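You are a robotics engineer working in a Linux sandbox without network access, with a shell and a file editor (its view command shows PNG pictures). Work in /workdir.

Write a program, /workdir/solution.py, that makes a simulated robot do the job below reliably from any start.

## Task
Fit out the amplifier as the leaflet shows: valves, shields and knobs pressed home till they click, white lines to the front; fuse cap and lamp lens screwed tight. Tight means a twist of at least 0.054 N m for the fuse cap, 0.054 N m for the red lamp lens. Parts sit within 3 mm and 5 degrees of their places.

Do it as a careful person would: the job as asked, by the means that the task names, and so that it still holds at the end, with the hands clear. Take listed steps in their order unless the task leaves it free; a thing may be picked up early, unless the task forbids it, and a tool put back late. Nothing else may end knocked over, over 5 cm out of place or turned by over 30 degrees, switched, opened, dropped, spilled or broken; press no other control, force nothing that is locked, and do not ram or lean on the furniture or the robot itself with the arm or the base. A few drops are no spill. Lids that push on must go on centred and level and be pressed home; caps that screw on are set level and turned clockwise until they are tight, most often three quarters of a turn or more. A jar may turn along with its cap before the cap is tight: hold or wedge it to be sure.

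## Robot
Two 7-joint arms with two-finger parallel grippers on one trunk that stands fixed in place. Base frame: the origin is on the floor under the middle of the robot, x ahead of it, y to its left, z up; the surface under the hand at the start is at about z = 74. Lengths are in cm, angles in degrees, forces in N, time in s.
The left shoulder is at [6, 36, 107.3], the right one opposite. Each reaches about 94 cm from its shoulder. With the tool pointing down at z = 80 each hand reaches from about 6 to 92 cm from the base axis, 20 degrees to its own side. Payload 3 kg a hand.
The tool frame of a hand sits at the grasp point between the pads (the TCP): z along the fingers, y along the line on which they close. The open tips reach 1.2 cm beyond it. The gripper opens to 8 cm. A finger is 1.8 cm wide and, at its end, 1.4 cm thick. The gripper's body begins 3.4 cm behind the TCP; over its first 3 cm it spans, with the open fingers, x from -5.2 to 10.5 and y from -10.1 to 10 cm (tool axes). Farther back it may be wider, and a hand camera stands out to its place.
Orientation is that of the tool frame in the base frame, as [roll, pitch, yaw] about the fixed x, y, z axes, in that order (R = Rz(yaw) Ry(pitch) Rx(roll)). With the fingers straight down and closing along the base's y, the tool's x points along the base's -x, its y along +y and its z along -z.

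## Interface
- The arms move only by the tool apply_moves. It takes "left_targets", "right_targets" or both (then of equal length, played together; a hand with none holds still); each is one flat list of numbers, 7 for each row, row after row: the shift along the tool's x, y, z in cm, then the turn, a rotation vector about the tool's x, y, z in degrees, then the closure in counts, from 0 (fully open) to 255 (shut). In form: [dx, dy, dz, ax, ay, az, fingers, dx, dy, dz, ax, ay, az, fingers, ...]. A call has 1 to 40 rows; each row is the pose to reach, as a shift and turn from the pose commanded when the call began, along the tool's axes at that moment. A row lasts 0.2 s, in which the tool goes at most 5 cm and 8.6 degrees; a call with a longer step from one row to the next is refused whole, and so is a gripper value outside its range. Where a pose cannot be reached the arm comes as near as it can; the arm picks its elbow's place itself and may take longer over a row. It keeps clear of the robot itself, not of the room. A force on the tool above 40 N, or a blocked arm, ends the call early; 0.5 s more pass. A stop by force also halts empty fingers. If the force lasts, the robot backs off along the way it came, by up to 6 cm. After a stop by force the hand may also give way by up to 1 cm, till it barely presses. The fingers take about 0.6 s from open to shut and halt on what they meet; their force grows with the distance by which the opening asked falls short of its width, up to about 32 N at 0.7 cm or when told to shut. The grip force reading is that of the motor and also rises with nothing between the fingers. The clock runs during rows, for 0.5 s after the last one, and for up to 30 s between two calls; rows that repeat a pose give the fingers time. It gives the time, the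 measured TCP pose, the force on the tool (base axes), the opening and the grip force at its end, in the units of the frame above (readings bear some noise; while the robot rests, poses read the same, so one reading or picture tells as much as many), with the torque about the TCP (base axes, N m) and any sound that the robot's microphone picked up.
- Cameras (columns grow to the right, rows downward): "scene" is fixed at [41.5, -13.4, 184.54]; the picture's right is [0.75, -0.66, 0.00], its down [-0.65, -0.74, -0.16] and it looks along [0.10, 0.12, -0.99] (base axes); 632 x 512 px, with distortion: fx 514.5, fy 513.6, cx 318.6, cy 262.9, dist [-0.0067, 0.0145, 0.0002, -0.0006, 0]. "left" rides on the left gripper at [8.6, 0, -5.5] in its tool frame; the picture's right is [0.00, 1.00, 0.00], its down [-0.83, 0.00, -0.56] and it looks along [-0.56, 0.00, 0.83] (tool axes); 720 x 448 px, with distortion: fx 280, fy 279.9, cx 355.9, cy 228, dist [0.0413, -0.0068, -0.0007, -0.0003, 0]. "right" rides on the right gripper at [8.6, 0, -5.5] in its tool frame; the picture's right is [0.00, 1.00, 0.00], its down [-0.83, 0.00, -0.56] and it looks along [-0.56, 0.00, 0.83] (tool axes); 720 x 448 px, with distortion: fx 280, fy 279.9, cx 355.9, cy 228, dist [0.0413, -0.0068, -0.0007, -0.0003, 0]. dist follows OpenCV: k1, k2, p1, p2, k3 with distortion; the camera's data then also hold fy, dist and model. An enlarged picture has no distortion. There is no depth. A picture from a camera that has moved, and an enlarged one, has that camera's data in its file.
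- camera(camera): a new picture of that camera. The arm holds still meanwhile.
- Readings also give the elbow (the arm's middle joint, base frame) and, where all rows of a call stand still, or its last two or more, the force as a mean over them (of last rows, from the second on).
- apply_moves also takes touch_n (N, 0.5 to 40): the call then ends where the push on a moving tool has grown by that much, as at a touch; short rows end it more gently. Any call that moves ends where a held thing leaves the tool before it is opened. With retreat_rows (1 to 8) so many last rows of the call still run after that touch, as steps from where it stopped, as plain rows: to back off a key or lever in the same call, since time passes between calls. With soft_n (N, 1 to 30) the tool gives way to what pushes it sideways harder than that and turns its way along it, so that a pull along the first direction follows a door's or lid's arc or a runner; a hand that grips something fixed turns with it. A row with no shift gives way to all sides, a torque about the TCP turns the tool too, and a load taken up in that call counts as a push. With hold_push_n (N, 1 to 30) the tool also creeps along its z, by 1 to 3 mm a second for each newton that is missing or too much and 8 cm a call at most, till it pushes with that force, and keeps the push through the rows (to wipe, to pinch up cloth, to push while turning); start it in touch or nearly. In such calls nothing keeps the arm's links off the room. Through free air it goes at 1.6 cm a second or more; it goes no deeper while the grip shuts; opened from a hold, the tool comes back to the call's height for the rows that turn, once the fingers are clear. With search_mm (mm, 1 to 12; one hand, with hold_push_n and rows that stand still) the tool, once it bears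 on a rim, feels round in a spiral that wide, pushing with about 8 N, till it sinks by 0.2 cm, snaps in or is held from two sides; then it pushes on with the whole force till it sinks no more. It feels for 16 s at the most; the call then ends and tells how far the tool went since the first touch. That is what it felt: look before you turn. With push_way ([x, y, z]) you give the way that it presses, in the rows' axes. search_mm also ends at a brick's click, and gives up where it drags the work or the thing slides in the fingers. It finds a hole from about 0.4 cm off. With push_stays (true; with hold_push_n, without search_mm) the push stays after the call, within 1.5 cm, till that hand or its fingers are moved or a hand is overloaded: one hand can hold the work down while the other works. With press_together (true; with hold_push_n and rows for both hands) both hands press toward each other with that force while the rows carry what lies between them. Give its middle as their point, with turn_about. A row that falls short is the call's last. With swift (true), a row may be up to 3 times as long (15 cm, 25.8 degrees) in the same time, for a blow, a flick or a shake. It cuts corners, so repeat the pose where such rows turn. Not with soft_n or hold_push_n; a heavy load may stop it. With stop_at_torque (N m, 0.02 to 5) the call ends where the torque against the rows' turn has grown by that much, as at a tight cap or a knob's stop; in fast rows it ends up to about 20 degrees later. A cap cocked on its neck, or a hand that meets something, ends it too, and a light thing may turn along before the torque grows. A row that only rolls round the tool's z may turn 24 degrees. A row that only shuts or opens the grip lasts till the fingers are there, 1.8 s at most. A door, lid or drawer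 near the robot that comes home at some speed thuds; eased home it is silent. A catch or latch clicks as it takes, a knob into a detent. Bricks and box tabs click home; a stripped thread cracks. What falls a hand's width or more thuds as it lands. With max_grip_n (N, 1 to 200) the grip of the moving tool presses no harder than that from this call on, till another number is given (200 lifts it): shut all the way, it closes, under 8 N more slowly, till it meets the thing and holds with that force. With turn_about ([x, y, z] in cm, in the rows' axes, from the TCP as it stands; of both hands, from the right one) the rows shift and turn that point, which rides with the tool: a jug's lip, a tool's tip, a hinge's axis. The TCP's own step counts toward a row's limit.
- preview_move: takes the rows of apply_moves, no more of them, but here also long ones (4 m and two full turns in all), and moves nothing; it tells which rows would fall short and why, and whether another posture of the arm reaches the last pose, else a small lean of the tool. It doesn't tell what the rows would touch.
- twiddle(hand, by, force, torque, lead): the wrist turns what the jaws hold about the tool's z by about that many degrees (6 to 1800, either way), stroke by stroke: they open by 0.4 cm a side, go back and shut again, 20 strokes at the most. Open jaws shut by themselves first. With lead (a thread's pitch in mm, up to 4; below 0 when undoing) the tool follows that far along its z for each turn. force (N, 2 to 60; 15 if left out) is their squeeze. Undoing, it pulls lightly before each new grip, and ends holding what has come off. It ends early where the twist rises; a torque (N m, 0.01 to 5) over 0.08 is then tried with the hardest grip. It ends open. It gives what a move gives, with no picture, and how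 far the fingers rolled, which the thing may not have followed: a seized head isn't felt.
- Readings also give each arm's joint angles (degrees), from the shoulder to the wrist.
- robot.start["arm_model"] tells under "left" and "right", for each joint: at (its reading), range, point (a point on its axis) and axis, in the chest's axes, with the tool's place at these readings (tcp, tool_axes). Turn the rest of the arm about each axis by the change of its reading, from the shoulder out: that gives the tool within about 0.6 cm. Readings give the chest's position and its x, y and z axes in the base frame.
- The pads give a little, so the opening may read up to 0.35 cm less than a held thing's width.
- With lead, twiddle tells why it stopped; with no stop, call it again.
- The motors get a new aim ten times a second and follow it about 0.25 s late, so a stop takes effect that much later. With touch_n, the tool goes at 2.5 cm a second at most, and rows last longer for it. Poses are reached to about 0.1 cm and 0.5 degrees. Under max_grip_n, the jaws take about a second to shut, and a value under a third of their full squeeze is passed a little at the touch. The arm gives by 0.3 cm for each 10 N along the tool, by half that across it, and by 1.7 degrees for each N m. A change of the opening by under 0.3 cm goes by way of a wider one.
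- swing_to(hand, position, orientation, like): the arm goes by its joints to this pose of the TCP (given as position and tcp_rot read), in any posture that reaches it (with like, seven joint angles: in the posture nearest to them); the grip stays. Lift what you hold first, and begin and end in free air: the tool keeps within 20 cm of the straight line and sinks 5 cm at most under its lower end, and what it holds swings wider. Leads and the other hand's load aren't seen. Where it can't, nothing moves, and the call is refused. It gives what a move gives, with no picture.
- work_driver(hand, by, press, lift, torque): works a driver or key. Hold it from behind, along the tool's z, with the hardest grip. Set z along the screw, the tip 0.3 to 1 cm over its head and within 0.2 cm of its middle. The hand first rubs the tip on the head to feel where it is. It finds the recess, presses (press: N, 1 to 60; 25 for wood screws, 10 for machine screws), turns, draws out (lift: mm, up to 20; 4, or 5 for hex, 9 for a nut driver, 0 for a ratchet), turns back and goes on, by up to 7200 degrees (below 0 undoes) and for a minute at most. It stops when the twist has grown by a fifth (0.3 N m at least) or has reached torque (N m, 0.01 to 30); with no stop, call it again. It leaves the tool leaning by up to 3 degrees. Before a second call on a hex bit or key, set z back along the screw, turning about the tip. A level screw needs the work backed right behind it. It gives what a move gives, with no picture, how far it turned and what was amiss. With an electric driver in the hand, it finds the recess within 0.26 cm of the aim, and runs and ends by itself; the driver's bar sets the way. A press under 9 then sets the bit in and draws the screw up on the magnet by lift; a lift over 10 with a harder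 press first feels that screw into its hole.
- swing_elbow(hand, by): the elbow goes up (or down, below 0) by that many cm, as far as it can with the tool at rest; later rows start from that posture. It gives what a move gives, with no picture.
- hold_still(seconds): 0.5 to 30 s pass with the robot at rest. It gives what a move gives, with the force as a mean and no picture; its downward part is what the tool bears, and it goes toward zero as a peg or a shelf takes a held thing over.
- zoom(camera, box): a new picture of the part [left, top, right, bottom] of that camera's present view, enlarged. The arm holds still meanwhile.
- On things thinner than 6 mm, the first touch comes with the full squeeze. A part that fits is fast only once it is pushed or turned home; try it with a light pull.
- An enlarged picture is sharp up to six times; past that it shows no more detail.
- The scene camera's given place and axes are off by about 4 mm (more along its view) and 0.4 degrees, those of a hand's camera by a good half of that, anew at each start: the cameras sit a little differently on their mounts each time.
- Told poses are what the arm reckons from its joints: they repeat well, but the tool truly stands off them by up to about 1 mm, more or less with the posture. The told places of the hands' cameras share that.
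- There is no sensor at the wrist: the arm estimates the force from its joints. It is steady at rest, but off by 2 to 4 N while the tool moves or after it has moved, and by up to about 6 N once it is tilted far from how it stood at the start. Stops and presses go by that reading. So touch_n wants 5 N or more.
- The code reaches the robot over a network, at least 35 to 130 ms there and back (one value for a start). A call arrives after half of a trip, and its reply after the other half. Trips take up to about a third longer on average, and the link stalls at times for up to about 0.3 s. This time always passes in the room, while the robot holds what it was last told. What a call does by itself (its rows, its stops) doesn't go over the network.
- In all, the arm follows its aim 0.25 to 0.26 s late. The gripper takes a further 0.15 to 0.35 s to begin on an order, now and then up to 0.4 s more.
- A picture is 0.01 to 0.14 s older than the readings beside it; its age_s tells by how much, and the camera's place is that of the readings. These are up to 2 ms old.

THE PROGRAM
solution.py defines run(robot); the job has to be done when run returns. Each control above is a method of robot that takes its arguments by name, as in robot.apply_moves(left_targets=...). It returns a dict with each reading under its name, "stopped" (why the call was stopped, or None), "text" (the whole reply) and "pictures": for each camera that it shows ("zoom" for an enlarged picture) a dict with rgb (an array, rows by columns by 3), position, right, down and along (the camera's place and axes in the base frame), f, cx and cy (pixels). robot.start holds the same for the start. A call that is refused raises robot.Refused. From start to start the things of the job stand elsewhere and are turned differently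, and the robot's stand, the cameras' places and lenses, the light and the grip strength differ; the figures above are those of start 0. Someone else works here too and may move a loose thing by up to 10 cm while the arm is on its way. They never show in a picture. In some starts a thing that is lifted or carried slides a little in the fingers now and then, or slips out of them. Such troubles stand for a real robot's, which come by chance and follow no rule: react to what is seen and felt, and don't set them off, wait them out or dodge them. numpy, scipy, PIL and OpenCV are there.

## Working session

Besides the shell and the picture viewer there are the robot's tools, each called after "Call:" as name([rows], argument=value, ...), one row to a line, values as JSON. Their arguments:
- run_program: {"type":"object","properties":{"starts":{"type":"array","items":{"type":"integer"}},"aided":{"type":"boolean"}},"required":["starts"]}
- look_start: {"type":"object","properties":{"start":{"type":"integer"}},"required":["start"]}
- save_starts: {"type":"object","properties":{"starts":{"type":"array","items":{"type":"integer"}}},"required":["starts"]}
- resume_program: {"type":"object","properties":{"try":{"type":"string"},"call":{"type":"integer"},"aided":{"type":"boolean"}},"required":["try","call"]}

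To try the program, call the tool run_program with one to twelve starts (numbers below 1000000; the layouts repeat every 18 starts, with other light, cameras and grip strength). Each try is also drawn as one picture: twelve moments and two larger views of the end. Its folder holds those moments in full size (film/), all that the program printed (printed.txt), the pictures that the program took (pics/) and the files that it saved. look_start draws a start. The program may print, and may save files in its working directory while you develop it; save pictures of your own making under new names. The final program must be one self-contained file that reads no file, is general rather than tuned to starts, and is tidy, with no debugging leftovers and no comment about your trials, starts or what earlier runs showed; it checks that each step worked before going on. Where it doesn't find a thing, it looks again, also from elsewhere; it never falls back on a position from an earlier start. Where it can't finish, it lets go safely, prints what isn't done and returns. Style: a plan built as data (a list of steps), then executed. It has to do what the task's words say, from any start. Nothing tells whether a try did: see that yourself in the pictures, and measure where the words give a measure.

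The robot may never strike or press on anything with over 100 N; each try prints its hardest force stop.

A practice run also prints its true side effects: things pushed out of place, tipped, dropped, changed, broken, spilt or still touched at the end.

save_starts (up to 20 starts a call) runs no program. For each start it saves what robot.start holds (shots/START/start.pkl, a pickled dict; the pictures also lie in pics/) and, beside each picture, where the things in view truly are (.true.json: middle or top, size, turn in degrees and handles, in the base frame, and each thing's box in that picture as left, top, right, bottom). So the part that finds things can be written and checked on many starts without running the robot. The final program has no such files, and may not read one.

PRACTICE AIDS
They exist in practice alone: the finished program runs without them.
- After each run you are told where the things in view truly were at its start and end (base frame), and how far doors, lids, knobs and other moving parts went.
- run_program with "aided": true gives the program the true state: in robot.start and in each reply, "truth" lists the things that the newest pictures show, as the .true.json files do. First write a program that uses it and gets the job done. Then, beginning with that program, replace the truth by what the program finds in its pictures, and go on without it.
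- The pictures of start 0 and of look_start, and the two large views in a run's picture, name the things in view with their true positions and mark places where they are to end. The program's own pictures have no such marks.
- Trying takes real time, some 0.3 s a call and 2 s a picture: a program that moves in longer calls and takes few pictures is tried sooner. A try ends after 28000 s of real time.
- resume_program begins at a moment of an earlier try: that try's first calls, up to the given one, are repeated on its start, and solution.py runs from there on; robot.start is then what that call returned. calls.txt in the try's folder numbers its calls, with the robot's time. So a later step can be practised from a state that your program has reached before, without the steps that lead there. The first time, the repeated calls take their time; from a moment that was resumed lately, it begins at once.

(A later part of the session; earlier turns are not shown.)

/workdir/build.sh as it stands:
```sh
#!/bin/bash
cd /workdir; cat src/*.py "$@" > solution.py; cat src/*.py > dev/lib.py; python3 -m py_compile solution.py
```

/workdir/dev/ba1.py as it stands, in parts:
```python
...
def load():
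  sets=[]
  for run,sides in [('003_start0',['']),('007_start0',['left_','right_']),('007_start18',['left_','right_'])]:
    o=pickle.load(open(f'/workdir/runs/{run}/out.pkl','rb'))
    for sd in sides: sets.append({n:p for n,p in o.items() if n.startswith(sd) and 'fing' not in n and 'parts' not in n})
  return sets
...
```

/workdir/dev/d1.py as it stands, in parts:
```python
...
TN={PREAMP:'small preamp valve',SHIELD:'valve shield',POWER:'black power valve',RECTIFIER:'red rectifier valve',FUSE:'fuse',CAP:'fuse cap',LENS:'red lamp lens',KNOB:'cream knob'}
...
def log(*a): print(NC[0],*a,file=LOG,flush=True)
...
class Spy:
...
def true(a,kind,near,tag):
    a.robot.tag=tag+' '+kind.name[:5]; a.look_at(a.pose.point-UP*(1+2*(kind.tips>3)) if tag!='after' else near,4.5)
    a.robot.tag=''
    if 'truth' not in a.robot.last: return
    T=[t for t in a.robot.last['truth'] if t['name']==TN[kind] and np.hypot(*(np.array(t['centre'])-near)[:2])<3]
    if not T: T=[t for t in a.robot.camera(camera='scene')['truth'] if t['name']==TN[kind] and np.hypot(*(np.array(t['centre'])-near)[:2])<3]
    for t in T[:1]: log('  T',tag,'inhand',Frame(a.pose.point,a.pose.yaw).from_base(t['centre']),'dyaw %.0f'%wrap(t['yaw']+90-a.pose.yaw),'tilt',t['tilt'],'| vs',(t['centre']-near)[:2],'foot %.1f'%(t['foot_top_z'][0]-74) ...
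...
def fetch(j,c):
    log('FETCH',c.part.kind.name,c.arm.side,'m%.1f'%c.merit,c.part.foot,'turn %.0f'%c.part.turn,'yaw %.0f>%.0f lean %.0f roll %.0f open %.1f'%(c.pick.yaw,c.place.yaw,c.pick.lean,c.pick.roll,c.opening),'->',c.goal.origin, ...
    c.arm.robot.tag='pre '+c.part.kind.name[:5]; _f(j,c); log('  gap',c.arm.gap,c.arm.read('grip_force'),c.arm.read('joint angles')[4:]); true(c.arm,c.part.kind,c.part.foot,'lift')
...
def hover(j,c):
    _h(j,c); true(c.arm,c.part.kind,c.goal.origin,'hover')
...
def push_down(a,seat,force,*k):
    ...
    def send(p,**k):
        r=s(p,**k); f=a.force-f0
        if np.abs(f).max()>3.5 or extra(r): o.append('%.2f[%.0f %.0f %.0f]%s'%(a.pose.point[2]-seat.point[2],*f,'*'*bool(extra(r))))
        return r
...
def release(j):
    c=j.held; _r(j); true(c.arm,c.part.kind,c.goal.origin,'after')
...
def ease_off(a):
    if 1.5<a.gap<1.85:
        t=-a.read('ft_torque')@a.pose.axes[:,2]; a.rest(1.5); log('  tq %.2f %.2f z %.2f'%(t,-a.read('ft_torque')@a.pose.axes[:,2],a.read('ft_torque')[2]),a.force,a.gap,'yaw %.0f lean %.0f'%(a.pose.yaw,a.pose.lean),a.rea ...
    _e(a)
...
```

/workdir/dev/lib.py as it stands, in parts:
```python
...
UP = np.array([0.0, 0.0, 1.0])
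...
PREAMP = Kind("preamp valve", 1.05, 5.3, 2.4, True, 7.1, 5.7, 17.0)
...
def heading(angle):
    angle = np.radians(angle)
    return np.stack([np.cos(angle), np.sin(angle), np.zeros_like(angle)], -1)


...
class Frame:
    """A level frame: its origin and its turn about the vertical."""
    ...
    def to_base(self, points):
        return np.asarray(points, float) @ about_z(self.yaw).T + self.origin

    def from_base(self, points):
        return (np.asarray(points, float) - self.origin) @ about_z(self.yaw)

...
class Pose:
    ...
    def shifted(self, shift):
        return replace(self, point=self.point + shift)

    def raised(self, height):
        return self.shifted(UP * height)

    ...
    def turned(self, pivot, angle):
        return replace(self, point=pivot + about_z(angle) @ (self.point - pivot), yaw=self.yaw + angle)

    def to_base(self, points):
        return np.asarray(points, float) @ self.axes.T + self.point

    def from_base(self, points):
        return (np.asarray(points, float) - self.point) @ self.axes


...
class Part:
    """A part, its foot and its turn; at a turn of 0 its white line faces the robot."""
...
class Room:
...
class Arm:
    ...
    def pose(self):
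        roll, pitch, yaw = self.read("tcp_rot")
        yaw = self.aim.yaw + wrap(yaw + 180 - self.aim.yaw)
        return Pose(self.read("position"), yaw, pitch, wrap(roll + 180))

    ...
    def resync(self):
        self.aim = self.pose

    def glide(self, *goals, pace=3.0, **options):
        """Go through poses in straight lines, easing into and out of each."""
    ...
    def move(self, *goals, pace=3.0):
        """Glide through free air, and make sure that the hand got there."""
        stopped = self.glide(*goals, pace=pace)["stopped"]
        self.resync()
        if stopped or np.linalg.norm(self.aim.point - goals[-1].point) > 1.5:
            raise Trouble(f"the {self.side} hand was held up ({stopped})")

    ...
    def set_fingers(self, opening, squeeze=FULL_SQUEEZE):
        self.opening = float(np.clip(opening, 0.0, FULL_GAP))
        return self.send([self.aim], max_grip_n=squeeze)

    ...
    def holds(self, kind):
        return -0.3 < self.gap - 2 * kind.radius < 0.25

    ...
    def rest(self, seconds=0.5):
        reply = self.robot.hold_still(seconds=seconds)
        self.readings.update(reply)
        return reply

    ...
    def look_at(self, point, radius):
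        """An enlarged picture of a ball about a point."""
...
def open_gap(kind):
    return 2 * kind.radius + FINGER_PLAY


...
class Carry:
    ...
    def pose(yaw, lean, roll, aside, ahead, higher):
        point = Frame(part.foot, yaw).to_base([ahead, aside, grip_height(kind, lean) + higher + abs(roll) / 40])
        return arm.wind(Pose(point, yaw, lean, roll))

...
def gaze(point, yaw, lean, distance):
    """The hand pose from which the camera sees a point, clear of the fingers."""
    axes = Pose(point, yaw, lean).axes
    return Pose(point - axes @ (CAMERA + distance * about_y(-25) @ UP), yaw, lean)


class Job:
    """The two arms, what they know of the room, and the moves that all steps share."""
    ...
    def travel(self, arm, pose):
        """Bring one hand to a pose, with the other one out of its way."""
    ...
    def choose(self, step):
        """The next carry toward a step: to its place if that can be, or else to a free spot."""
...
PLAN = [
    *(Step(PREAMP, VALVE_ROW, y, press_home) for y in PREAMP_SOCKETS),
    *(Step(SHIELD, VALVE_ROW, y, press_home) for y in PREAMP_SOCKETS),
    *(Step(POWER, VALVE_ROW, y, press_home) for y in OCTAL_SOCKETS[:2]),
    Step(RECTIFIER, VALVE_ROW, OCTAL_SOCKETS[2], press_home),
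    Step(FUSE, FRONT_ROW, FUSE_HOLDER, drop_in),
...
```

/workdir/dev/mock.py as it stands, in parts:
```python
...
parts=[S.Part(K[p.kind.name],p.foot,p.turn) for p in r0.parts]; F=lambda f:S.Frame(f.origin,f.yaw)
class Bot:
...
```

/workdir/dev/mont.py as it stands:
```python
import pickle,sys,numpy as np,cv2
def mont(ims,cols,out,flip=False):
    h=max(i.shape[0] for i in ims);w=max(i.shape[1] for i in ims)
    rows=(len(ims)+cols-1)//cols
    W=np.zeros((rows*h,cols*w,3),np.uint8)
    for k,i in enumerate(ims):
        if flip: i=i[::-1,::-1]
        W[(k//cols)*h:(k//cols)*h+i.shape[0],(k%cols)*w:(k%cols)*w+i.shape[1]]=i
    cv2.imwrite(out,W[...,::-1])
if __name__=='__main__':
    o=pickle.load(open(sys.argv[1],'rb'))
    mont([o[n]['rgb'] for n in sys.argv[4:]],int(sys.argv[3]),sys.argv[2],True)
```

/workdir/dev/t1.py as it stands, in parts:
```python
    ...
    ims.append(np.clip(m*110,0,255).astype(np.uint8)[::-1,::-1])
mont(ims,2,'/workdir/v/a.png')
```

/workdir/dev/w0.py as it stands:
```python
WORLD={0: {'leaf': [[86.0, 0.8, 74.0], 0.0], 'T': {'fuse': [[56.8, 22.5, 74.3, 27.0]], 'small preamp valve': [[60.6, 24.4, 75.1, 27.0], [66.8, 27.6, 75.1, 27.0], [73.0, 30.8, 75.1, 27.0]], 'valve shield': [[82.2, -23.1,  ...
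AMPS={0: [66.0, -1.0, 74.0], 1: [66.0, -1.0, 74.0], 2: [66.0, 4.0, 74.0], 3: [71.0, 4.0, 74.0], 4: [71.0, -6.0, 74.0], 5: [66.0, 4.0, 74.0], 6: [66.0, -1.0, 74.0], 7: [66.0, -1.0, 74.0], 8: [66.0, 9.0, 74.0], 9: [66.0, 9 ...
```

```bash
cd /workdir; for s in 0 6 11 4; do echo == $s; grep -v PRINT runs/020_start$s/log.txt | sed 's/Frame(origin=array//g; s/np.float64//g; s/\([0-9]\.[0-9][0-9]\)[0-9]*/\1/g' | cut -c1-230; done; cat > dev/sm.py <<'EOF'
# montage of snaps: sm.py cols scale RUN:idx,idx|RUN:name ...
import sys,pickle,cv2,numpy as np
from mont import mont
def load(run):
    O=pickle.load(open(f'/workdir/runs/{run}/out.pkl','rb'))
    for n,p in O:
        if 'jpg' in p: p['rgb']=cv2.imdecode(p['jpg'],1)
    return O
if __name__=='__main__':
    s=float(sys.argv[2]); ims=[]
    for a in sys.argv[3:]:
        run,sel=a.split(':'); O=load(run.replace('_','_start'))
        I=[int(i) for i in sel.split(',')] if sel[-1].isdigit() else [i for i,o in enumerate(O) if any(w in o[0] for w in sel.split(','))]
        for i in I:
            im=O[i][1]['rgb'][::-1,::-1].astype(float); im=np.clip(im/np.percentile(im,85)*150,0,255).astype(np.uint8)
            im=cv2.resize(im,(int(720*s),int(448*s)),interpolation=cv2.INTER_AREA); cv2.putText(im,f'{run} {i} {O[i][0]}',(3,14),0,.45,(0,255,0),1); ims.append(im)
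    mont(ims,int(sys.argv[1]),'/workdir/v/a.png')
EOF
cd dev; python3 sm.py 4 .55 020_0:-3,-2,-1 020_11:-3,-2,-1 020_6:-1 020_4:-1
```

```text
== 0
59 PARTS eld[ 74.4 -28.1]/0 eld[ 71.9 -22. ]/0 eld[ 82.  -23.3]/0 nob[ 51.8 -25.1]/25 nob[ 45.7 -24.3]/106 nob[ 60.  -26.6]/22 nob[ 65.3 -21.8]/25 nob[ 61.2 -21.5]/5 cap[ 92.2 -26.6]/0 ens[ 78.2 -12. ]/0
59 right ([66.01, -1.01, 74.  ]), yaw=(0.03)) [-0.12  0.3   0.12  0.18  0.06  0.01]
59 left ([65.97, -1.04, 74.06]), yaw=(0.00)) [-0.09  0.01  0.17  0.01  0.1   0.32]
59 ([60.54, 24.39, 74.  ]), yaw=(26.83)) ([85.8 ,  0.74, 74.  ]), yaw=(0.0))
59 FETCH preamp valve left m2.3 [60.54 24.39 75.1 ] turn 27 yaw -58>-85 lean 0 roll 0 open 3.0 -> [65.37 12.96 79.76] t=108
74   gap 2.07 32.0 [-11.2  28.6 -38.3]
75   T lift inhand [-0.09  0.02 -0.96] dyaw 85 tilt 0 | vs [-0.08  0.12] foot 4.1 turn 27
86   T hover inhand [-0.03  0.07 -0.93] dyaw 85 tilt 0 | vs [0.03 0.04] foot 7.6 turn 0
103    ! ['heard: snap']
104   push True 0.57[-1 2 4] 0.48[-2 1 5] 0.44[-3 1 7] 0.35[-4 1 7] 0.27[-5 1 8] 0.24[-5 2 9] -0.08[-6 2 8]* -0.08[-6 3 10] end -0.08
108   T after inhand [-0.    0.09 -5.46] dyaw 85 tilt 0 | vs [0.03 0.04] foot 5.7 turn 0
108 FETCH preamp valve left m2.2 [73.06 30.73 75.1 ] turn 27 yaw -188>-215 lean 5 roll 0 open 3.0 -> [65.37  7.56 79.76] t=173
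123   gap 2.05 31.6 [ -30.    54.6 -166.8]
124   T lift inhand [ 0.03 -0.09 -0.93] dyaw -145 tilt 0 | vs [0.03 0.1 ] foot 4.1 turn 27
135   T hover inhand [ 0.05  0.03 -0.95] dyaw -145 tilt 0 | vs [-0.07  0.04] foot 7.6 turn 0
152    ! ['heard: snap']
153   push True 0.44[1 2 4] 0.39[0 2 7] 0.30[-0 2 7] 0.26[-1 2 9] 0.20[-2 2 10] -0.06[-3 1 9]* -0.11[-4 2 11] end -0.11
157   T after inhand [-0.07 -0.06 -5.54] dyaw -145 tilt 0 | vs [0.03 0.04] foot 5.7 turn 0
157 FETCH preamp valve left m2.2 [66.82 27.64 75.1 ] turn 27 yaw -68>-95 lean -10 roll 0 open 3.0 -> [65.37  2.16 79.76] t=230
173   gap 2.07 31.9 [-21.5  45.  -43.7]
174   T lift inhand [-0.   -0.01 -1.04] dyaw 95 tilt 0 | vs [-0.07  0.04] foot 4.2 turn 27
185   T hover inhand [-0.09  0.01 -0.98] dyaw 96 tilt 0 | vs [0.03 0.14] foot 7.6 turn 1
202    ! ['heard: snap']
203   push True 0.43[-1 0 4] 0.38[-2 0 7] 0.32[-2 1 7] 0.26[-2 2 9] 0.23[-3 2 10] -0.08[-1 0 8]* -0.12[-2 2 10] end -0.12
207   T after inhand [-0.09  0.01 -5.54] dyaw 96 tilt 0 | vs [0.03 0.04] foot 5.7 turn 1
207 FETCH shield right m2.2 [ 74.45 -28.1   74.  ] turn 0 yaw 0>215 lean -10 roll 0 open 3.8 -> [65.4  12.99 79.8 ] t=289
223   gap 2.86 32.1 [-18.8  62.1  16.2]
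224   T lift inhand [ 0.05  0.05 -2.19] dyaw -22 tilt 1 | vs [0.   0.11] foot 3.0 turn -22
236   T hover inhand [-0.28 -0.07 -2.13] dyaw -26 tilt 5 | vs [0.2  0.21] foot 11.3 turn -171
239    ! ["stopped in row 7 (right hand): the force on the tool changed by as much as was asked; the commanded pose now lies on the row's line, as far along as the tool got"]
266   push False 4.92[1 -0 1]* 4.88[-0 -1 6] 1.32[-0 -1 4] 1.32[-0 -2 6] 1.31[-1 -2 10] end 1.31
== 6
59 PARTS eld[ 70.2 -33.3]/0 eld[ 85.4 -31.7]/0 eld[ 84.5 -26.4]/0 nob[ 47.6 -18.5]/23 nob[ 52.  -21.6]/-24 nob[ 49.1 -31.1]/4 nob[ 59.  -25.2]/-24 nob[ 73.2 -20.8]/100 cap[ 54.6 -32.4]/0 ens[80.3 -5.6]/0
59 right ([66.  , -0.97, 74.04]), yaw=(0.20)) [-0.21  0.08 -0.    0.16 -0.2  -0.32]
59 left ([66.05, -0.96, 74.01]), yaw=(0.08)) [ 0.16 -0.02 -0.13  0.21 -0.   -0.21]
59 ([62.05, 27.43, 74.  ]), yaw=(12.73)) ([86.9 ,  4.58, 74.  ]), yaw=(-7.0))
59 FETCH preamp valve left m2.3 [62.05 27.43 75.1 ] turn 13 yaw -72>-85 lean 0 roll 0 open 3.0 -> [65.43 13.04 79.71] t=106
74   gap 0.0 25.6 [ -9.2  29.9 -57.4]
75   T lift inhand [-0.09 -0.06 -3.96] dyaw 65 tilt 0 | vs [-0.07  0.07] foot 1.1 turn -8
76    ! ['stopped in row 1 (left hand): the held thing left the tool; the commanded pose is now the measured one']
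== 11
90 PARTS eld[ 87.2 -18.5]/0 eld[ 73.2 -36.8]/0 eld[ 89.9 -25.8]/0 nob[ 60.6 -25. ]/-11 nob[ 58.4 -29.4]/-29 nob[ 53.6 -20.8]/28 nob[ 76.4 -20.8]/5 nob[ 71.2 -21.2]/-10 cap[ 91.1 -17.8]/0 ens[ 43.2 -30. ]/0
90 right ([66.03, -1.03, 74.03]), yaw=(0.03)) [-0.24 -0.18  0.12 -0.16  0.08 -0.06]
90 left ([65.98, -1.01, 74.02]), yaw=(-0.05)) [-0.08  0.04 -0.15  0.02  0.01 -0.25]
90 ([57.  , 30.01, 74.  ]), yaw=(-30.84)) ([85.49,  6.6 , 74.  ]), yaw=(10.0))
90 FETCH preamp valve left m2.3 [57.   30.01 75.1 ] turn -31 yaw -116>-85 lean 0 roll 0 open 3.0 -> [65.39 12.99 79.72] t=163
105   gap 2.05 32.9 [-19.   26.2 -95.4]
106   T lift inhand [-0.08 -0.   -1.03] dyaw 85 tilt 0 | vs [0.08 0.12] foot 4.1 turn -31
116   T hover inhand [-0.11  0.03 -0.94] dyaw 84 tilt 0 | vs [0.01 0.11] foot 7.5 turn -1
132    ! ['heard: snap']
133   push True 0.56[-1 1 5] 0.51[-2 1 7] 0.43[-3 1 9] 0.40[-3 1 10] 0.34[-4 1 12] 0.08[-3 1 10]* -0.00[-4 1 12] end -0.00
137   T after inhand [ 0.01  0.01 -5.49] dyaw 84 tilt 0 | vs [0.01 0.01] foot 5.7 turn -1
137 FETCH preamp valve left m2.2 [63.03 26.39 75.1 ] turn -31 yaw -126>-95 lean -10 roll 0 open 3.0 -> [65.39  7.59 79.72] t=226
152   gap 2.05 32.5 [-35.4  29.5 -87.6]
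153   T lift inhand [-0.11 -0.08 -1.17] dyaw 96 tilt 0 | vs [0.04 0.12] foot 4.0 turn -30
164   T hover inhand [-0.09  0.05 -1.17] dyaw 95 tilt 1 | vs [0.11 0.11] foot 7.4 turn 0
180    ! ['heard: snap']
181   push True 0.61[-1 -2 5] 0.57[-1 -1 6] 0.44[-2 -1 8] 0.40[-2 -0 10] 0.35[-3 0 11] 0.05[-2 -1 9]* 0.05[-3 0 12] end 0.05
185   T after inhand [-0.15 -0.01 -5.64] dyaw 96 tilt 1 | vs [0.01 0.11] foot 5.7 turn 1
185 FETCH preamp valve left m2.2 [69.06 22.78 75.1 ] turn -31 yaw -91>-60 lean -10 roll 0 open 3.0 -> [65.38  2.19 79.72] t=276
200   gap 2.01 33.3 [-26.4  45.1 -59.3]
201   T lift inhand [ 0.   -0.02 -1.04] dyaw 60 tilt 0 | vs [-0.    0.06] foot 4.1 turn -31
212   T hover inhand [ 0.05 -0.02 -1.1 ] dyaw 60 tilt 0 | vs [0.02 0.01] foot 7.5 turn 0
228    ! ['heard: snap']
229   push True 0.56[-1 0 4] 0.49[-2 1 7] 0.44[-3 2 8] 0.32[-3 2 10] 0.30[-4 2 12] 0.07[-4 2 10]* -0.03[-4 4 11] end -0.03
233   T after inhand [ 0.05 -0.01 -5.62] dyaw 60 tilt 0 | vs [0.02 0.01] foot 5.7 turn 0
233 FETCH shield right m2.1 [ 73.25 -36.8   74.  ] turn 0 yaw 0>35 lean 5 roll 0 open 3.8 -> [65.42 12.97 79.83] t=330
249   gap 2.91 32.9 [-30.3  37.8  17.9]
250   T lift inhand [-0.11  0.1  -2.02] dyaw -12 tilt 0 | vs [-0.02  0.06] foot 3.0 turn -12
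261   T hover inhand [-0.15  0.09 -2.01] dyaw -11 tilt 0 | vs [-0.12 -0.07] foot 11.6 turn 24
277    ! ['heard: snap']
278   push True 1.08[2 0 4] -0.08[1 2 2]* -0.08[1 4 4] end -0.08
282   T after inhand [-0.12  0.14 -5.9 ] dyaw -11 tilt 0 | vs [-0.02  0.03] foot 5.8 turn 24
282 FETCH shield right m1.8 [ 87.2 -18.5  74. ] turn 0 yaw 15>-50 lean 35 roll 0 open 3.8 -> [65.43  7.57 79.83] t=396
297   gap 2.83 33.0 [-46.3  16.   24.5]
298   T lift inhand [-0.33  0.04 -2.4 ] dyaw -31 tilt 0 | vs [-0.34 -0.04] foot 2.9 turn -16
308   T hover inhand [-0.3  -0.01 -2.31] dyaw -30 tilt 0 | vs [-0.23  0.23] foot 11.3 turn -80
318   push False 1.31[-0 -4 3] 1.32[-0 -5 4] 1.31[0 -5 8] 1.34[0 -4 9] end 1.34
319    ! ['stopped in row 10 (right hand): the held thing left the tool; the commanded pose is now the measured one']
319 Traceback (most recent call last):
  File "solution.py", line 1416, in run
    try: _run(Spy(robot))
         ~~~~^^^^^^^^^^^^
  File "solution.py", line 1341, in run
    job.park(arm)
    ~~~~~~~~^^^^^
  File "solution.py", line 1073, in park
    arm.move(*arm.route(arm.parking, self.room.solids()))
    ~~~~~~~~^^^^^^^^^^^^^^^^^^^^^^^^^^^^^^^^^^^^^^^^^^^^^
  File "solution.py", line 845, in move
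    raise Trouble(f"the {self.side} hand was held up ({stopped})")
<run_path>.Trouble: the right hand was held up (stopped in row 10 (right hand): the held thing left the tool; the commanded pose is now the measured one)

== 4
59 PARTS eld[ 75.4 -27. ]/0 eld[ 80.8 -39.6]/0 eld[ 73.1 -42.2]/0 nob[ 56.  -28.4]/-13 nob[ 66.4 -38.6]/20 nob[ 74.4 -35.9]/-4 nob[ 78.8 -34.1]/-23 nob[ 52.6 -35.9]/20 cap[ 82.4 -43.8]/0 ens[ 53.9 -23.3]/0
59 right ([70.96, -5.9 , 74.08]), yaw=(0.05)) [-0.07 -0.01  0.01  0.03 -0.11  0.13]
59 left ([70.97, -6.05, 74.05]), yaw=(0.03)) [ 0.05  0.14 -0.61 -0.45 -0.28 -0.12]
59 ([62.32, 17.27, 74.  ]), yaw=(26.12)) ([ 88.63, -15.63,  74.  ]), yaw=(5.0))
59 FETCH preamp valve left m2.3 [62.32 17.27 75.1 ] turn 26 yaw -59>-85 lean 0 roll 0 open 3.0 -> [70.37  7.95 79.75] t=105
74   gap 2.06 35.3 [-10.5  32.6 -33.3]
75   T lift inhand [-0.01  0.04 -0.89] dyaw 85 tilt 0 | vs [0.02 0.  ] foot 4.2 turn 26
81   T hover inhand [-0.06  0.02 -0.84] dyaw 85 tilt 0 | vs [0.03 0.05] foot 7.7 turn 0
99    ! ['heard: snap']
100   push True 0.28[-1 1 5] 0.23[-2 1 7] 0.18[-2 2 8] -0.01[-2 2 7] -0.17[-2 2 8]* -0.17[-3 3 11] end -0.17
104   T after inhand [ 0.    0.05 -5.41] dyaw 84 tilt 0 | vs [0.03 0.05] foot 5.7 turn -1
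104 FETCH preamp valve left m2.2 [74.86 23.45 75.1 ] turn 26 yaw -189>-215 lean 5 roll 0 open 3.0 -> [70.37  2.55 79.75] t=165
119   gap 0.0 23.8 [ -29.6   58.  -163.9]
120   T lift inhand [-0.07 -0.   -4.12] dyaw -160 tilt 0 | vs [ 0.04 -0.  ] foot 1.1 turn 10
121    ! ['stopped in row 1 (left hand): the held thing left the tool; the commanded pose is now the measured one']
```

View /workdir/v/a.png

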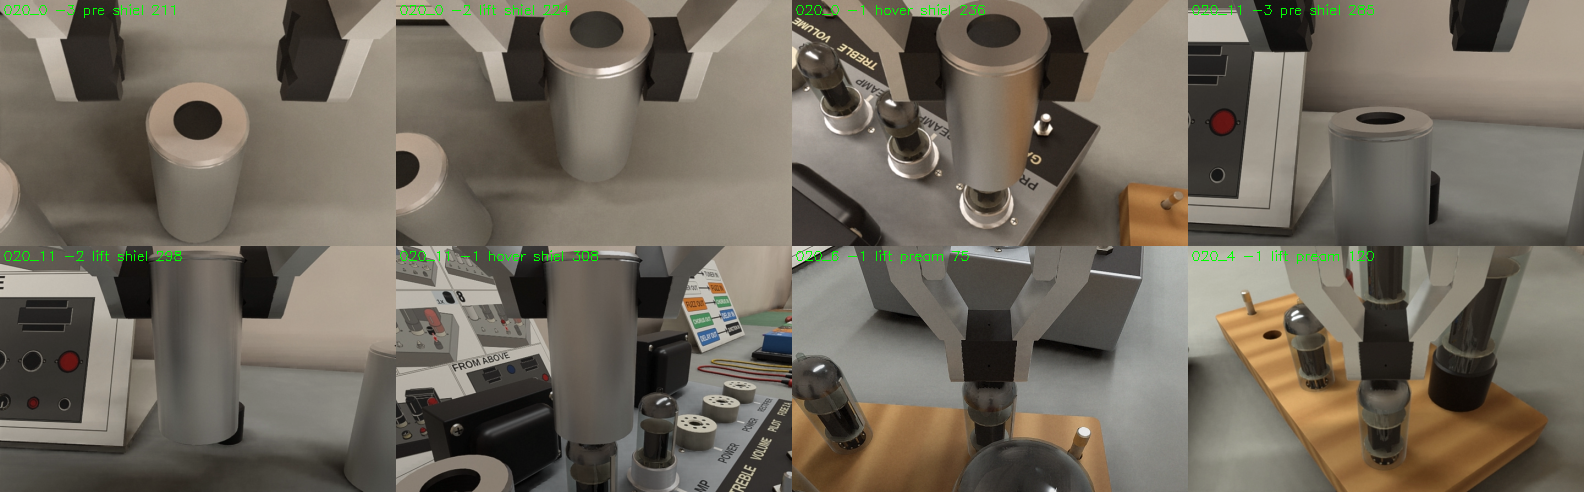

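```bash
cd /workdir
cat > dev/x9.py <<'EOF'
NAMES={v:k for k,v in TN.items()}
def truejob(robot):
    j=Job(robot); T=[t for t in robot.start['truth'] if t['name']=='valve shield'][0]['centre']
    n=min(WORLD,key=lambda n:min(np.hypot(s[0]-T[0],s[1]-T[1]) for s in WORLD[n]['T']['valve shield']))
    w=WORLD[n]; j.room=r=Room(Frame(np.array(AMPS[n])),None,Frame(np.array(w['leaf'][0]),w['leaf'][1]))
    for name,L in w['T'].items():
        for x,y,z,t in L: r.parts.append(Part(NAMES[name],np.array([x,y,z]),t))
    p=min((p for p in r.parts if p.kind is PREAMP),key=lambda p:p.foot[0]); r.rack=Frame(np.r_[p.foot[:2],74],p.turn)
    for a in j.arms: a.amp=r.amp
    Job.sight_part=lambda *a:None
    return j,n
EOF
cat > dev/x10.py <<'EOF'
def _run(robot):
    j,n=truejob(robot); k=1.0 if n==5 else 1.6
    for i,mode,val in [(0,'turn',6),(1,'turn',13),(2,'search',.35),(3,'regrasp',.3),(4,'search',.3),(5,'tilt',4),(6,'turn',8),(7,'tilt',5),(8,'search',.4),(12,'turn',7),(13,'turn',-14),(14,'tilt',6),(15,'search',.35)]:
        s=PLAN[i]; val*=k
        c,f=j.choose(s)
        if f is set_down: continue
        a=c.arm; kind=s.kind; j.fetch(c); seat=c.place; g=c.goal.origin; log('TEST',mode,val)
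        if not a.holds(kind): a.set_fingers(4); a.set_fingers(4); j.fetch(c)
        if mode=='turn': c.place=seat.turned(g,val)
        elif mode=='tilt': q=replace(seat,lean=seat.lean+val); c.place=q.shifted(g-q.to_base(seat.from_base(g)))
        else: c.place=seat.shifted(val*heading(seat.yaw))
        hover(j,c)
        ok=push_down(a,c.place,kind.push)
        if not ok and mode=='turn':
            a.ease_off(); a.glide(a.aim.raised(-.25)); o=[]
            for t in range(int(abs(val)/2)):
                r=a.glide(a.aim.turned(g,-2*np.sign(val))); o.append('%.0f:%.2f'%(a.pose.yaw-seat.yaw,a.pose.point[2]-seat.point[2]))
            log('  twist',*o); ok=push_down(a,c.place,kind.push)
        if not ok and mode=='search':
            a.ease_off(); t=a.readings['clock']; a.send([a.aim]*3,hold_push_n=kind.push*.8,search_mm=6,push_way=[float(v) for v in -UP@a.aim.axes]); log('  searched',a.pose.point-seat.point,a.force,'%.0fs'%(a.readings['clock']-t))
            a.resync(); a.glide(a.aim.raised(.3)); log('   up',a.pose.point-seat.point,a.force); a.resync()
        if not ok and mode=='regrasp':
            a.ease_off(); a.set_fingers(open_gap(kind)); true(a,kind,g,'dropped'); a.move(seat.raised(.8)); a.set_fingers(0); push_down(a,seat,kind.push)
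        if ok and mode=='turn':
            a.ease_off(); true(a,kind,g,'snapped'); a.glide(a.aim.turned(g,-val))
        j.release(); c.part.foot=g; c.part.fitted=True
        if i in (2,8):
            for yaw,lean in ((0,30),(0,10)):
                j.travel(a,gaze(g+UP*1.5+(0,5.5,0),yaw,lean,24)); a.rest(); a.robot.tag='front'; a.look_at(g+UP*2,3);  a.look_at(g+UP*2+(0,5.5,0),3)
EOF
./build.sh dev/d1.py dev/w0.py dev/x9.py dev/x10.py; cat >> dev/mock2.py <<'EOF'
_bi=Bot.__init__
def _i(s):
    _bi(s); s.start['truth']=[{'name':'valve shield','centre':next(p for p in parts if p.kind is S.SHIELD).foot}]
Bot.__init__=_i
EOF
timeout 200 python3 dev/mock.py 1; tail -3 /tmp/mock1/log.txt
```

```text
clock 550.1000000000006
419 TEST search 0.5599999999999999
435    ! ['heard: snap']
436   push True 0.00[0 0 0]* end 0.00
```

```bash
cd /workdir && wc -l src/*.py dev/*.py | tail -60
```

```text
    25 src/05_kinds.py
    83 src/10_geom.py
   146 src/20_view.py
   144 src/25_amp.py
   102 src/27_room.py
   155 src/28_see.py
   215 src/30_arm.py
   121 src/40_grasp.py
   188 src/50_job.py
    82 src/60_fit.py
    40 src/90_plan.py
    42 dev/ampcal.py
    19 dev/ba0.py
    56 dev/ba1.py
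    35 dev/base.py
    76 dev/d1.py
    17 dev/e1.py
    42 dev/e2.py
    24 dev/e3.py
    21 dev/e4.py
    26 dev/e5.py
     9 dev/e6.py
     5 dev/ed.py
    24 dev/geo.py
  1342 dev/lib.py
    34 dev/mkworld.py
    49 dev/mock.py
     4 dev/mock2.py
    12 dev/mont.py
    12 dev/pm.py
    17 dev/sm.py
    16 dev/t1.py
     4 dev/t10.py
    15 dev/t11.py
    17 dev/t12.py
    13 dev/t13.py
    15 dev/t14.py
    16 dev/t15.py
    13 dev/t2.py
    12 dev/t3.py
    15 dev/t4.py
     9 dev/t5.py
    14 dev/t6.py
    11 dev/t7.py
    12 dev/t8.py
    18 dev/t9.py
     3 dev/w0.py
    25 dev/world.py
    91 dev/x0.py
    20 dev/x1.py
    29 dev/x10.py
    17 dev/x2.py
    15 dev/x3.py
    10 dev/x4.py
    10 dev/x5.py
    20 dev/x6.py
    23 dev/x7.py
    18 dev/x8.py
    11 dev/x9.py
  3700 total
```

```bash
cd /workdir && cat dev/x9.py dev/x10.py
```

```text
NAMES={v:k for k,v in TN.items()}
def truejob(robot):
    j=Job(robot); T=[t for t in robot.start['truth'] if t['name']=='valve shield'][0]['centre']
    n=min(WORLD,key=lambda n:min(np.hypot(s[0]-T[0],s[1]-T[1]) for s in WORLD[n]['T']['valve shield']))
    w=WORLD[n]; j.room=r=Room(Frame(np.array(AMPS[n])),None,Frame(np.array(w['leaf'][0]),w['leaf'][1]))
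    for name,L in w['T'].items():
        for x,y,z,t in L: r.parts.append(Part(NAMES[name],np.array([x,y,z]),t))
    p=min((p for p in r.parts if p.kind is PREAMP),key=lambda p:p.foot[0]); r.rack=Frame(np.r_[p.foot[:2],74],p.turn)
    for a in j.arms: a.amp=r.amp
    Job.sight_part=lambda *a:None
    return j,n
def _run(robot):
    j,n=truejob(robot); k=1.0 if n==5 else 1.6
    for i,mode,val in [(0,'turn',6),(1,'turn',13),(2,'search',.35),(3,'regrasp',.3),(4,'search',.3),(5,'tilt',4),(6,'turn',8),(7,'tilt',5),(8,'search',.4),(12,'turn',7),(13,'turn',-14),(14,'tilt',6),(15,'search',.35)]:
        s=PLAN[i]; val*=k
        c,f=j.choose(s)
        if f is set_down: continue
        a=c.arm; kind=s.kind; j.fetch(c); seat=c.place; g=c.goal.origin; log('TEST',mode,val)
        if not a.holds(kind): a.set_fingers(4); a.set_fingers(4); j.fetch(c)
        if mode=='turn': c.place=seat.turned(g,val)
        elif mode=='tilt': q=replace(seat,lean=seat.lean+val); c.place=q.shifted(g-q.to_base(seat.from_base(g)))
        else: c.place=seat.shifted(val*heading(seat.yaw))
        hover(j,c)
        ok=push_down(a,c.place,kind.push)
        if not ok and mode=='turn':
            a.ease_off(); a.glide(a.aim.raised(-.25)); o=[]
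            for t in range(int(abs(val)/2)):
                r=a.glide(a.aim.turned(g,-2*np.sign(val))); o.append('%.0f:%.2f'%(a.pose.yaw-seat.yaw,a.pose.point[2]-seat.point[2]))
            log('  twist',*o); ok=push_down(a,c.place,kind.push)
        if not ok and mode=='search':
            a.ease_off(); t=a.readings['clock']; a.send([a.aim]*3,hold_push_n=kind.push*.8,search_mm=6,push_way=[float(v) for v in -UP@a.aim.axes]); log('  searched',a.pose.point-seat.point,a.force,'%.0fs'%(a.readings['clock']-t))
            a.resync(); a.glide(a.aim.raised(.3)); log('   up',a.pose.point-seat.point,a.force); a.resync()
        if not ok and mode=='regrasp':
            a.ease_off(); a.set_fingers(open_gap(kind)); true(a,kind,g,'dropped'); a.move(seat.raised(.8)); a.set_fingers(0); push_down(a,seat,kind.push)
        if ok and mode=='turn':
            a.ease_off(); true(a,kind,g,'snapped'); a.glide(a.aim.turned(g,-val))
        j.release(); c.part.foot=g; c.part.fitted=True
        if i in (2,8):
            for yaw,lean in ((0,30),(0,10)):
                j.travel(a,gaze(g+UP*1.5+(0,5.5,0),yaw,lean,24)); a.rest(); a.robot.tag='front'; a.look_at(g+UP*2,3);  a.look_at(g+UP*2+(0,5.5,0),3)
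```

Call:
run_program(starts=[5,1], aided=true)

```text
start 5: the program ran to its end; ended at 29 s after 17 calls; force stops 0; side effects: none; picture: runs/021_start5/film.png
truly, at the start (base frame, cm): fuse middle [54.7, 28.2, 75.9], turned -60.0 degrees; small preamp valve middle [58.3, 30.3, 77.7], turned -60.0 degrees; valve shield middle [77.9, -21.0, 76.9], turned -99.0 degrees; small preamp valve middle [64.4, 33.8, 77.7], turned -60.0 degrees; valve shield middle [71.9, -24.9, 76.9], turned -124.0 degrees; small preamp valve middle [70.5, 37.3, 77.7], turned -60.0 degrees; valve shield middle [79.7, -31.5, 76.9], turned -88.0 degrees; black power valve middle [60.4, 38.4, 79.5], turned -60.0 degrees; black power valve middle [66.4, 41.9, 79.5], turned -60.0 degrees; red rectifier valve middle [54.3, 34.9, 78.7], turned -60.0 degrees; cream knob middle [46.5, -8.0, 74.8], turned -127.0 degrees; cream knob middle [49.7, -24.1, 74.8], turned -89.0 degrees; cream knob middle [66.8, -32.8, 74.8], turned -121.0 degrees; cream knob middle [62.5, -18.4, 74.8], turned 17.0 degrees; cream knob middle [65.0, -26.7, 74.8], turned -116.0 degrees; fuse cap middle [71.3, -15.8, 75.0], turned 67.0 degrees
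truly, at the end (base frame, cm): fuse middle [54.7, 28.2, 75.9], turned -60.0 degrees; small preamp valve middle [60.5, 32.1, 76.8], turned -55.0 degrees; valve shield middle [77.9, -21.0, 76.9], turned -99.0 degrees; small preamp valve middle [64.4, 33.8, 77.7], turned -60.0 degrees; valve shield middle [71.9, -24.9, 76.9], turned -124.0 degrees; small preamp valve middle [70.4, 37.3, 77.7], turned -60.0 degrees; valve shield middle [79.7, -31.5, 76.9], turned -88.0 degrees; black power valve middle [60.3, 38.4, 79.5], turned -60.0 degrees; black power valve middle [66.4, 41.9, 79.5], turned -60.0 degrees; red rectifier valve middle [54.3, 34.9, 78.7], turned -60.0 degrees; cream knob middle [46.5, -8.0, 74.8], turned -127.0 degrees; cream knob middle [49.7, -24.1, 74.8], turned -89.0 degrees; cream knob middle [66.8, -32.8, 74.8], turned -121.0 degrees; cream knob middle [62.5, -18.4, 74.8], turned 17.0 degrees; cream knob middle [65.0, -26.7, 74.8], turned -116.0 degrees; fuse cap middle [71.3, -15.8, 75.0], turned 67.0 degrees
CRASH Trouble('the left hand was held up (stopped in row 8 (left hand): the held thing left the tool; the commanded pose is now the measured one)')

start 1: the program ran to its end; ended at 768 s after 609 calls; force stops 0; side effects: none; picture: runs/021_start1/film.png
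truly, at the start (base frame, cm): fuse middle [62.6, 30.7, 75.9], turned -119.0 degrees; small preamp valve middle [66.3, 28.7, 77.7], turned -119.0 degrees; valve shield middle [79.1, -25.8, 76.9], turned -109.0 degrees; small preamp valve middle [72.4, 25.3, 77.7], turned -119.0 degrees; valve shield middle [71.0, -23.6, 76.9], turned 17.0 degrees; small preamp valve middle [78.5, 21.9, 77.7], turned -119.0 degrees; valve shield middle [87.2, -32.2, 76.9], turned -90.0 degrees; black power valve middle [74.3, 31.1, 79.5], turned -119.0 degrees; black power valve middle [80.4, 27.7, 79.5], turned -119.0 degrees; red rectifier valve middle [68.1, 34.5, 78.7], turned -119.0 degrees; cream knob middle [58.8, -25.5, 74.8], turned -107.0 degrees; cream knob middle [50.8, -29.0, 74.8], turned -115.0 degrees; cream knob middle [69.8, -39.7, 74.8], turned 96.0 degrees; cream knob middle [60.3, -21.1, 74.8], turned -85.0 degrees; cream knob middle [59.9, -29.3, 74.8], turned -90.0 degrees; fuse cap middle [65.2, -31.6, 75.0], turned 70.0 degrees
truly, at the end (base frame, cm): fuse middle [62.6, 30.7, 75.9], turned -119.0 degrees; small preamp valve middle [65.5, 13.0, 82.4], turned -92.0 degrees; valve shield middle [65.4, 13.0, 82.8], turned -94.0 degrees; small preamp valve middle [65.5, 7.5, 82.4], turned -88.0 degrees; valve shield middle [65.4, 7.6, 82.8], turned -119.0 degrees; small preamp valve middle [64.8, 4.8, 80.6], turned 90.0 degrees; valve shield middle [65.4, 2.2, 82.8], turned 57.0 degrees; black power valve middle [65.4, -3.7, 84.8], turned -90.0 degrees; black power valve middle [65.8, -9.4, 85.2], turned -91.0 degrees; red rectifier valve middle [61.1, -9.8, 81.2], turned -148.0 degrees; cream knob middle [59.1, 13.0, 80.7], turned -89.0 degrees; cream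 knob middle [59.1, 8.3, 80.7], turned -110.0 degrees; cream knob middle [63.2, -38.5, 74.8], turned 93.0 degrees; fuse cap middle [65.2, -31.6, 75.0], turned 70.0 degrees; red patch lead middle [73.2, -45.5, 74.3]; red jack plug middle [61.2, -43.3, 74.7], turned -90.0 degrees
CRASH Trouble('the fingers did not close on the knob')
```

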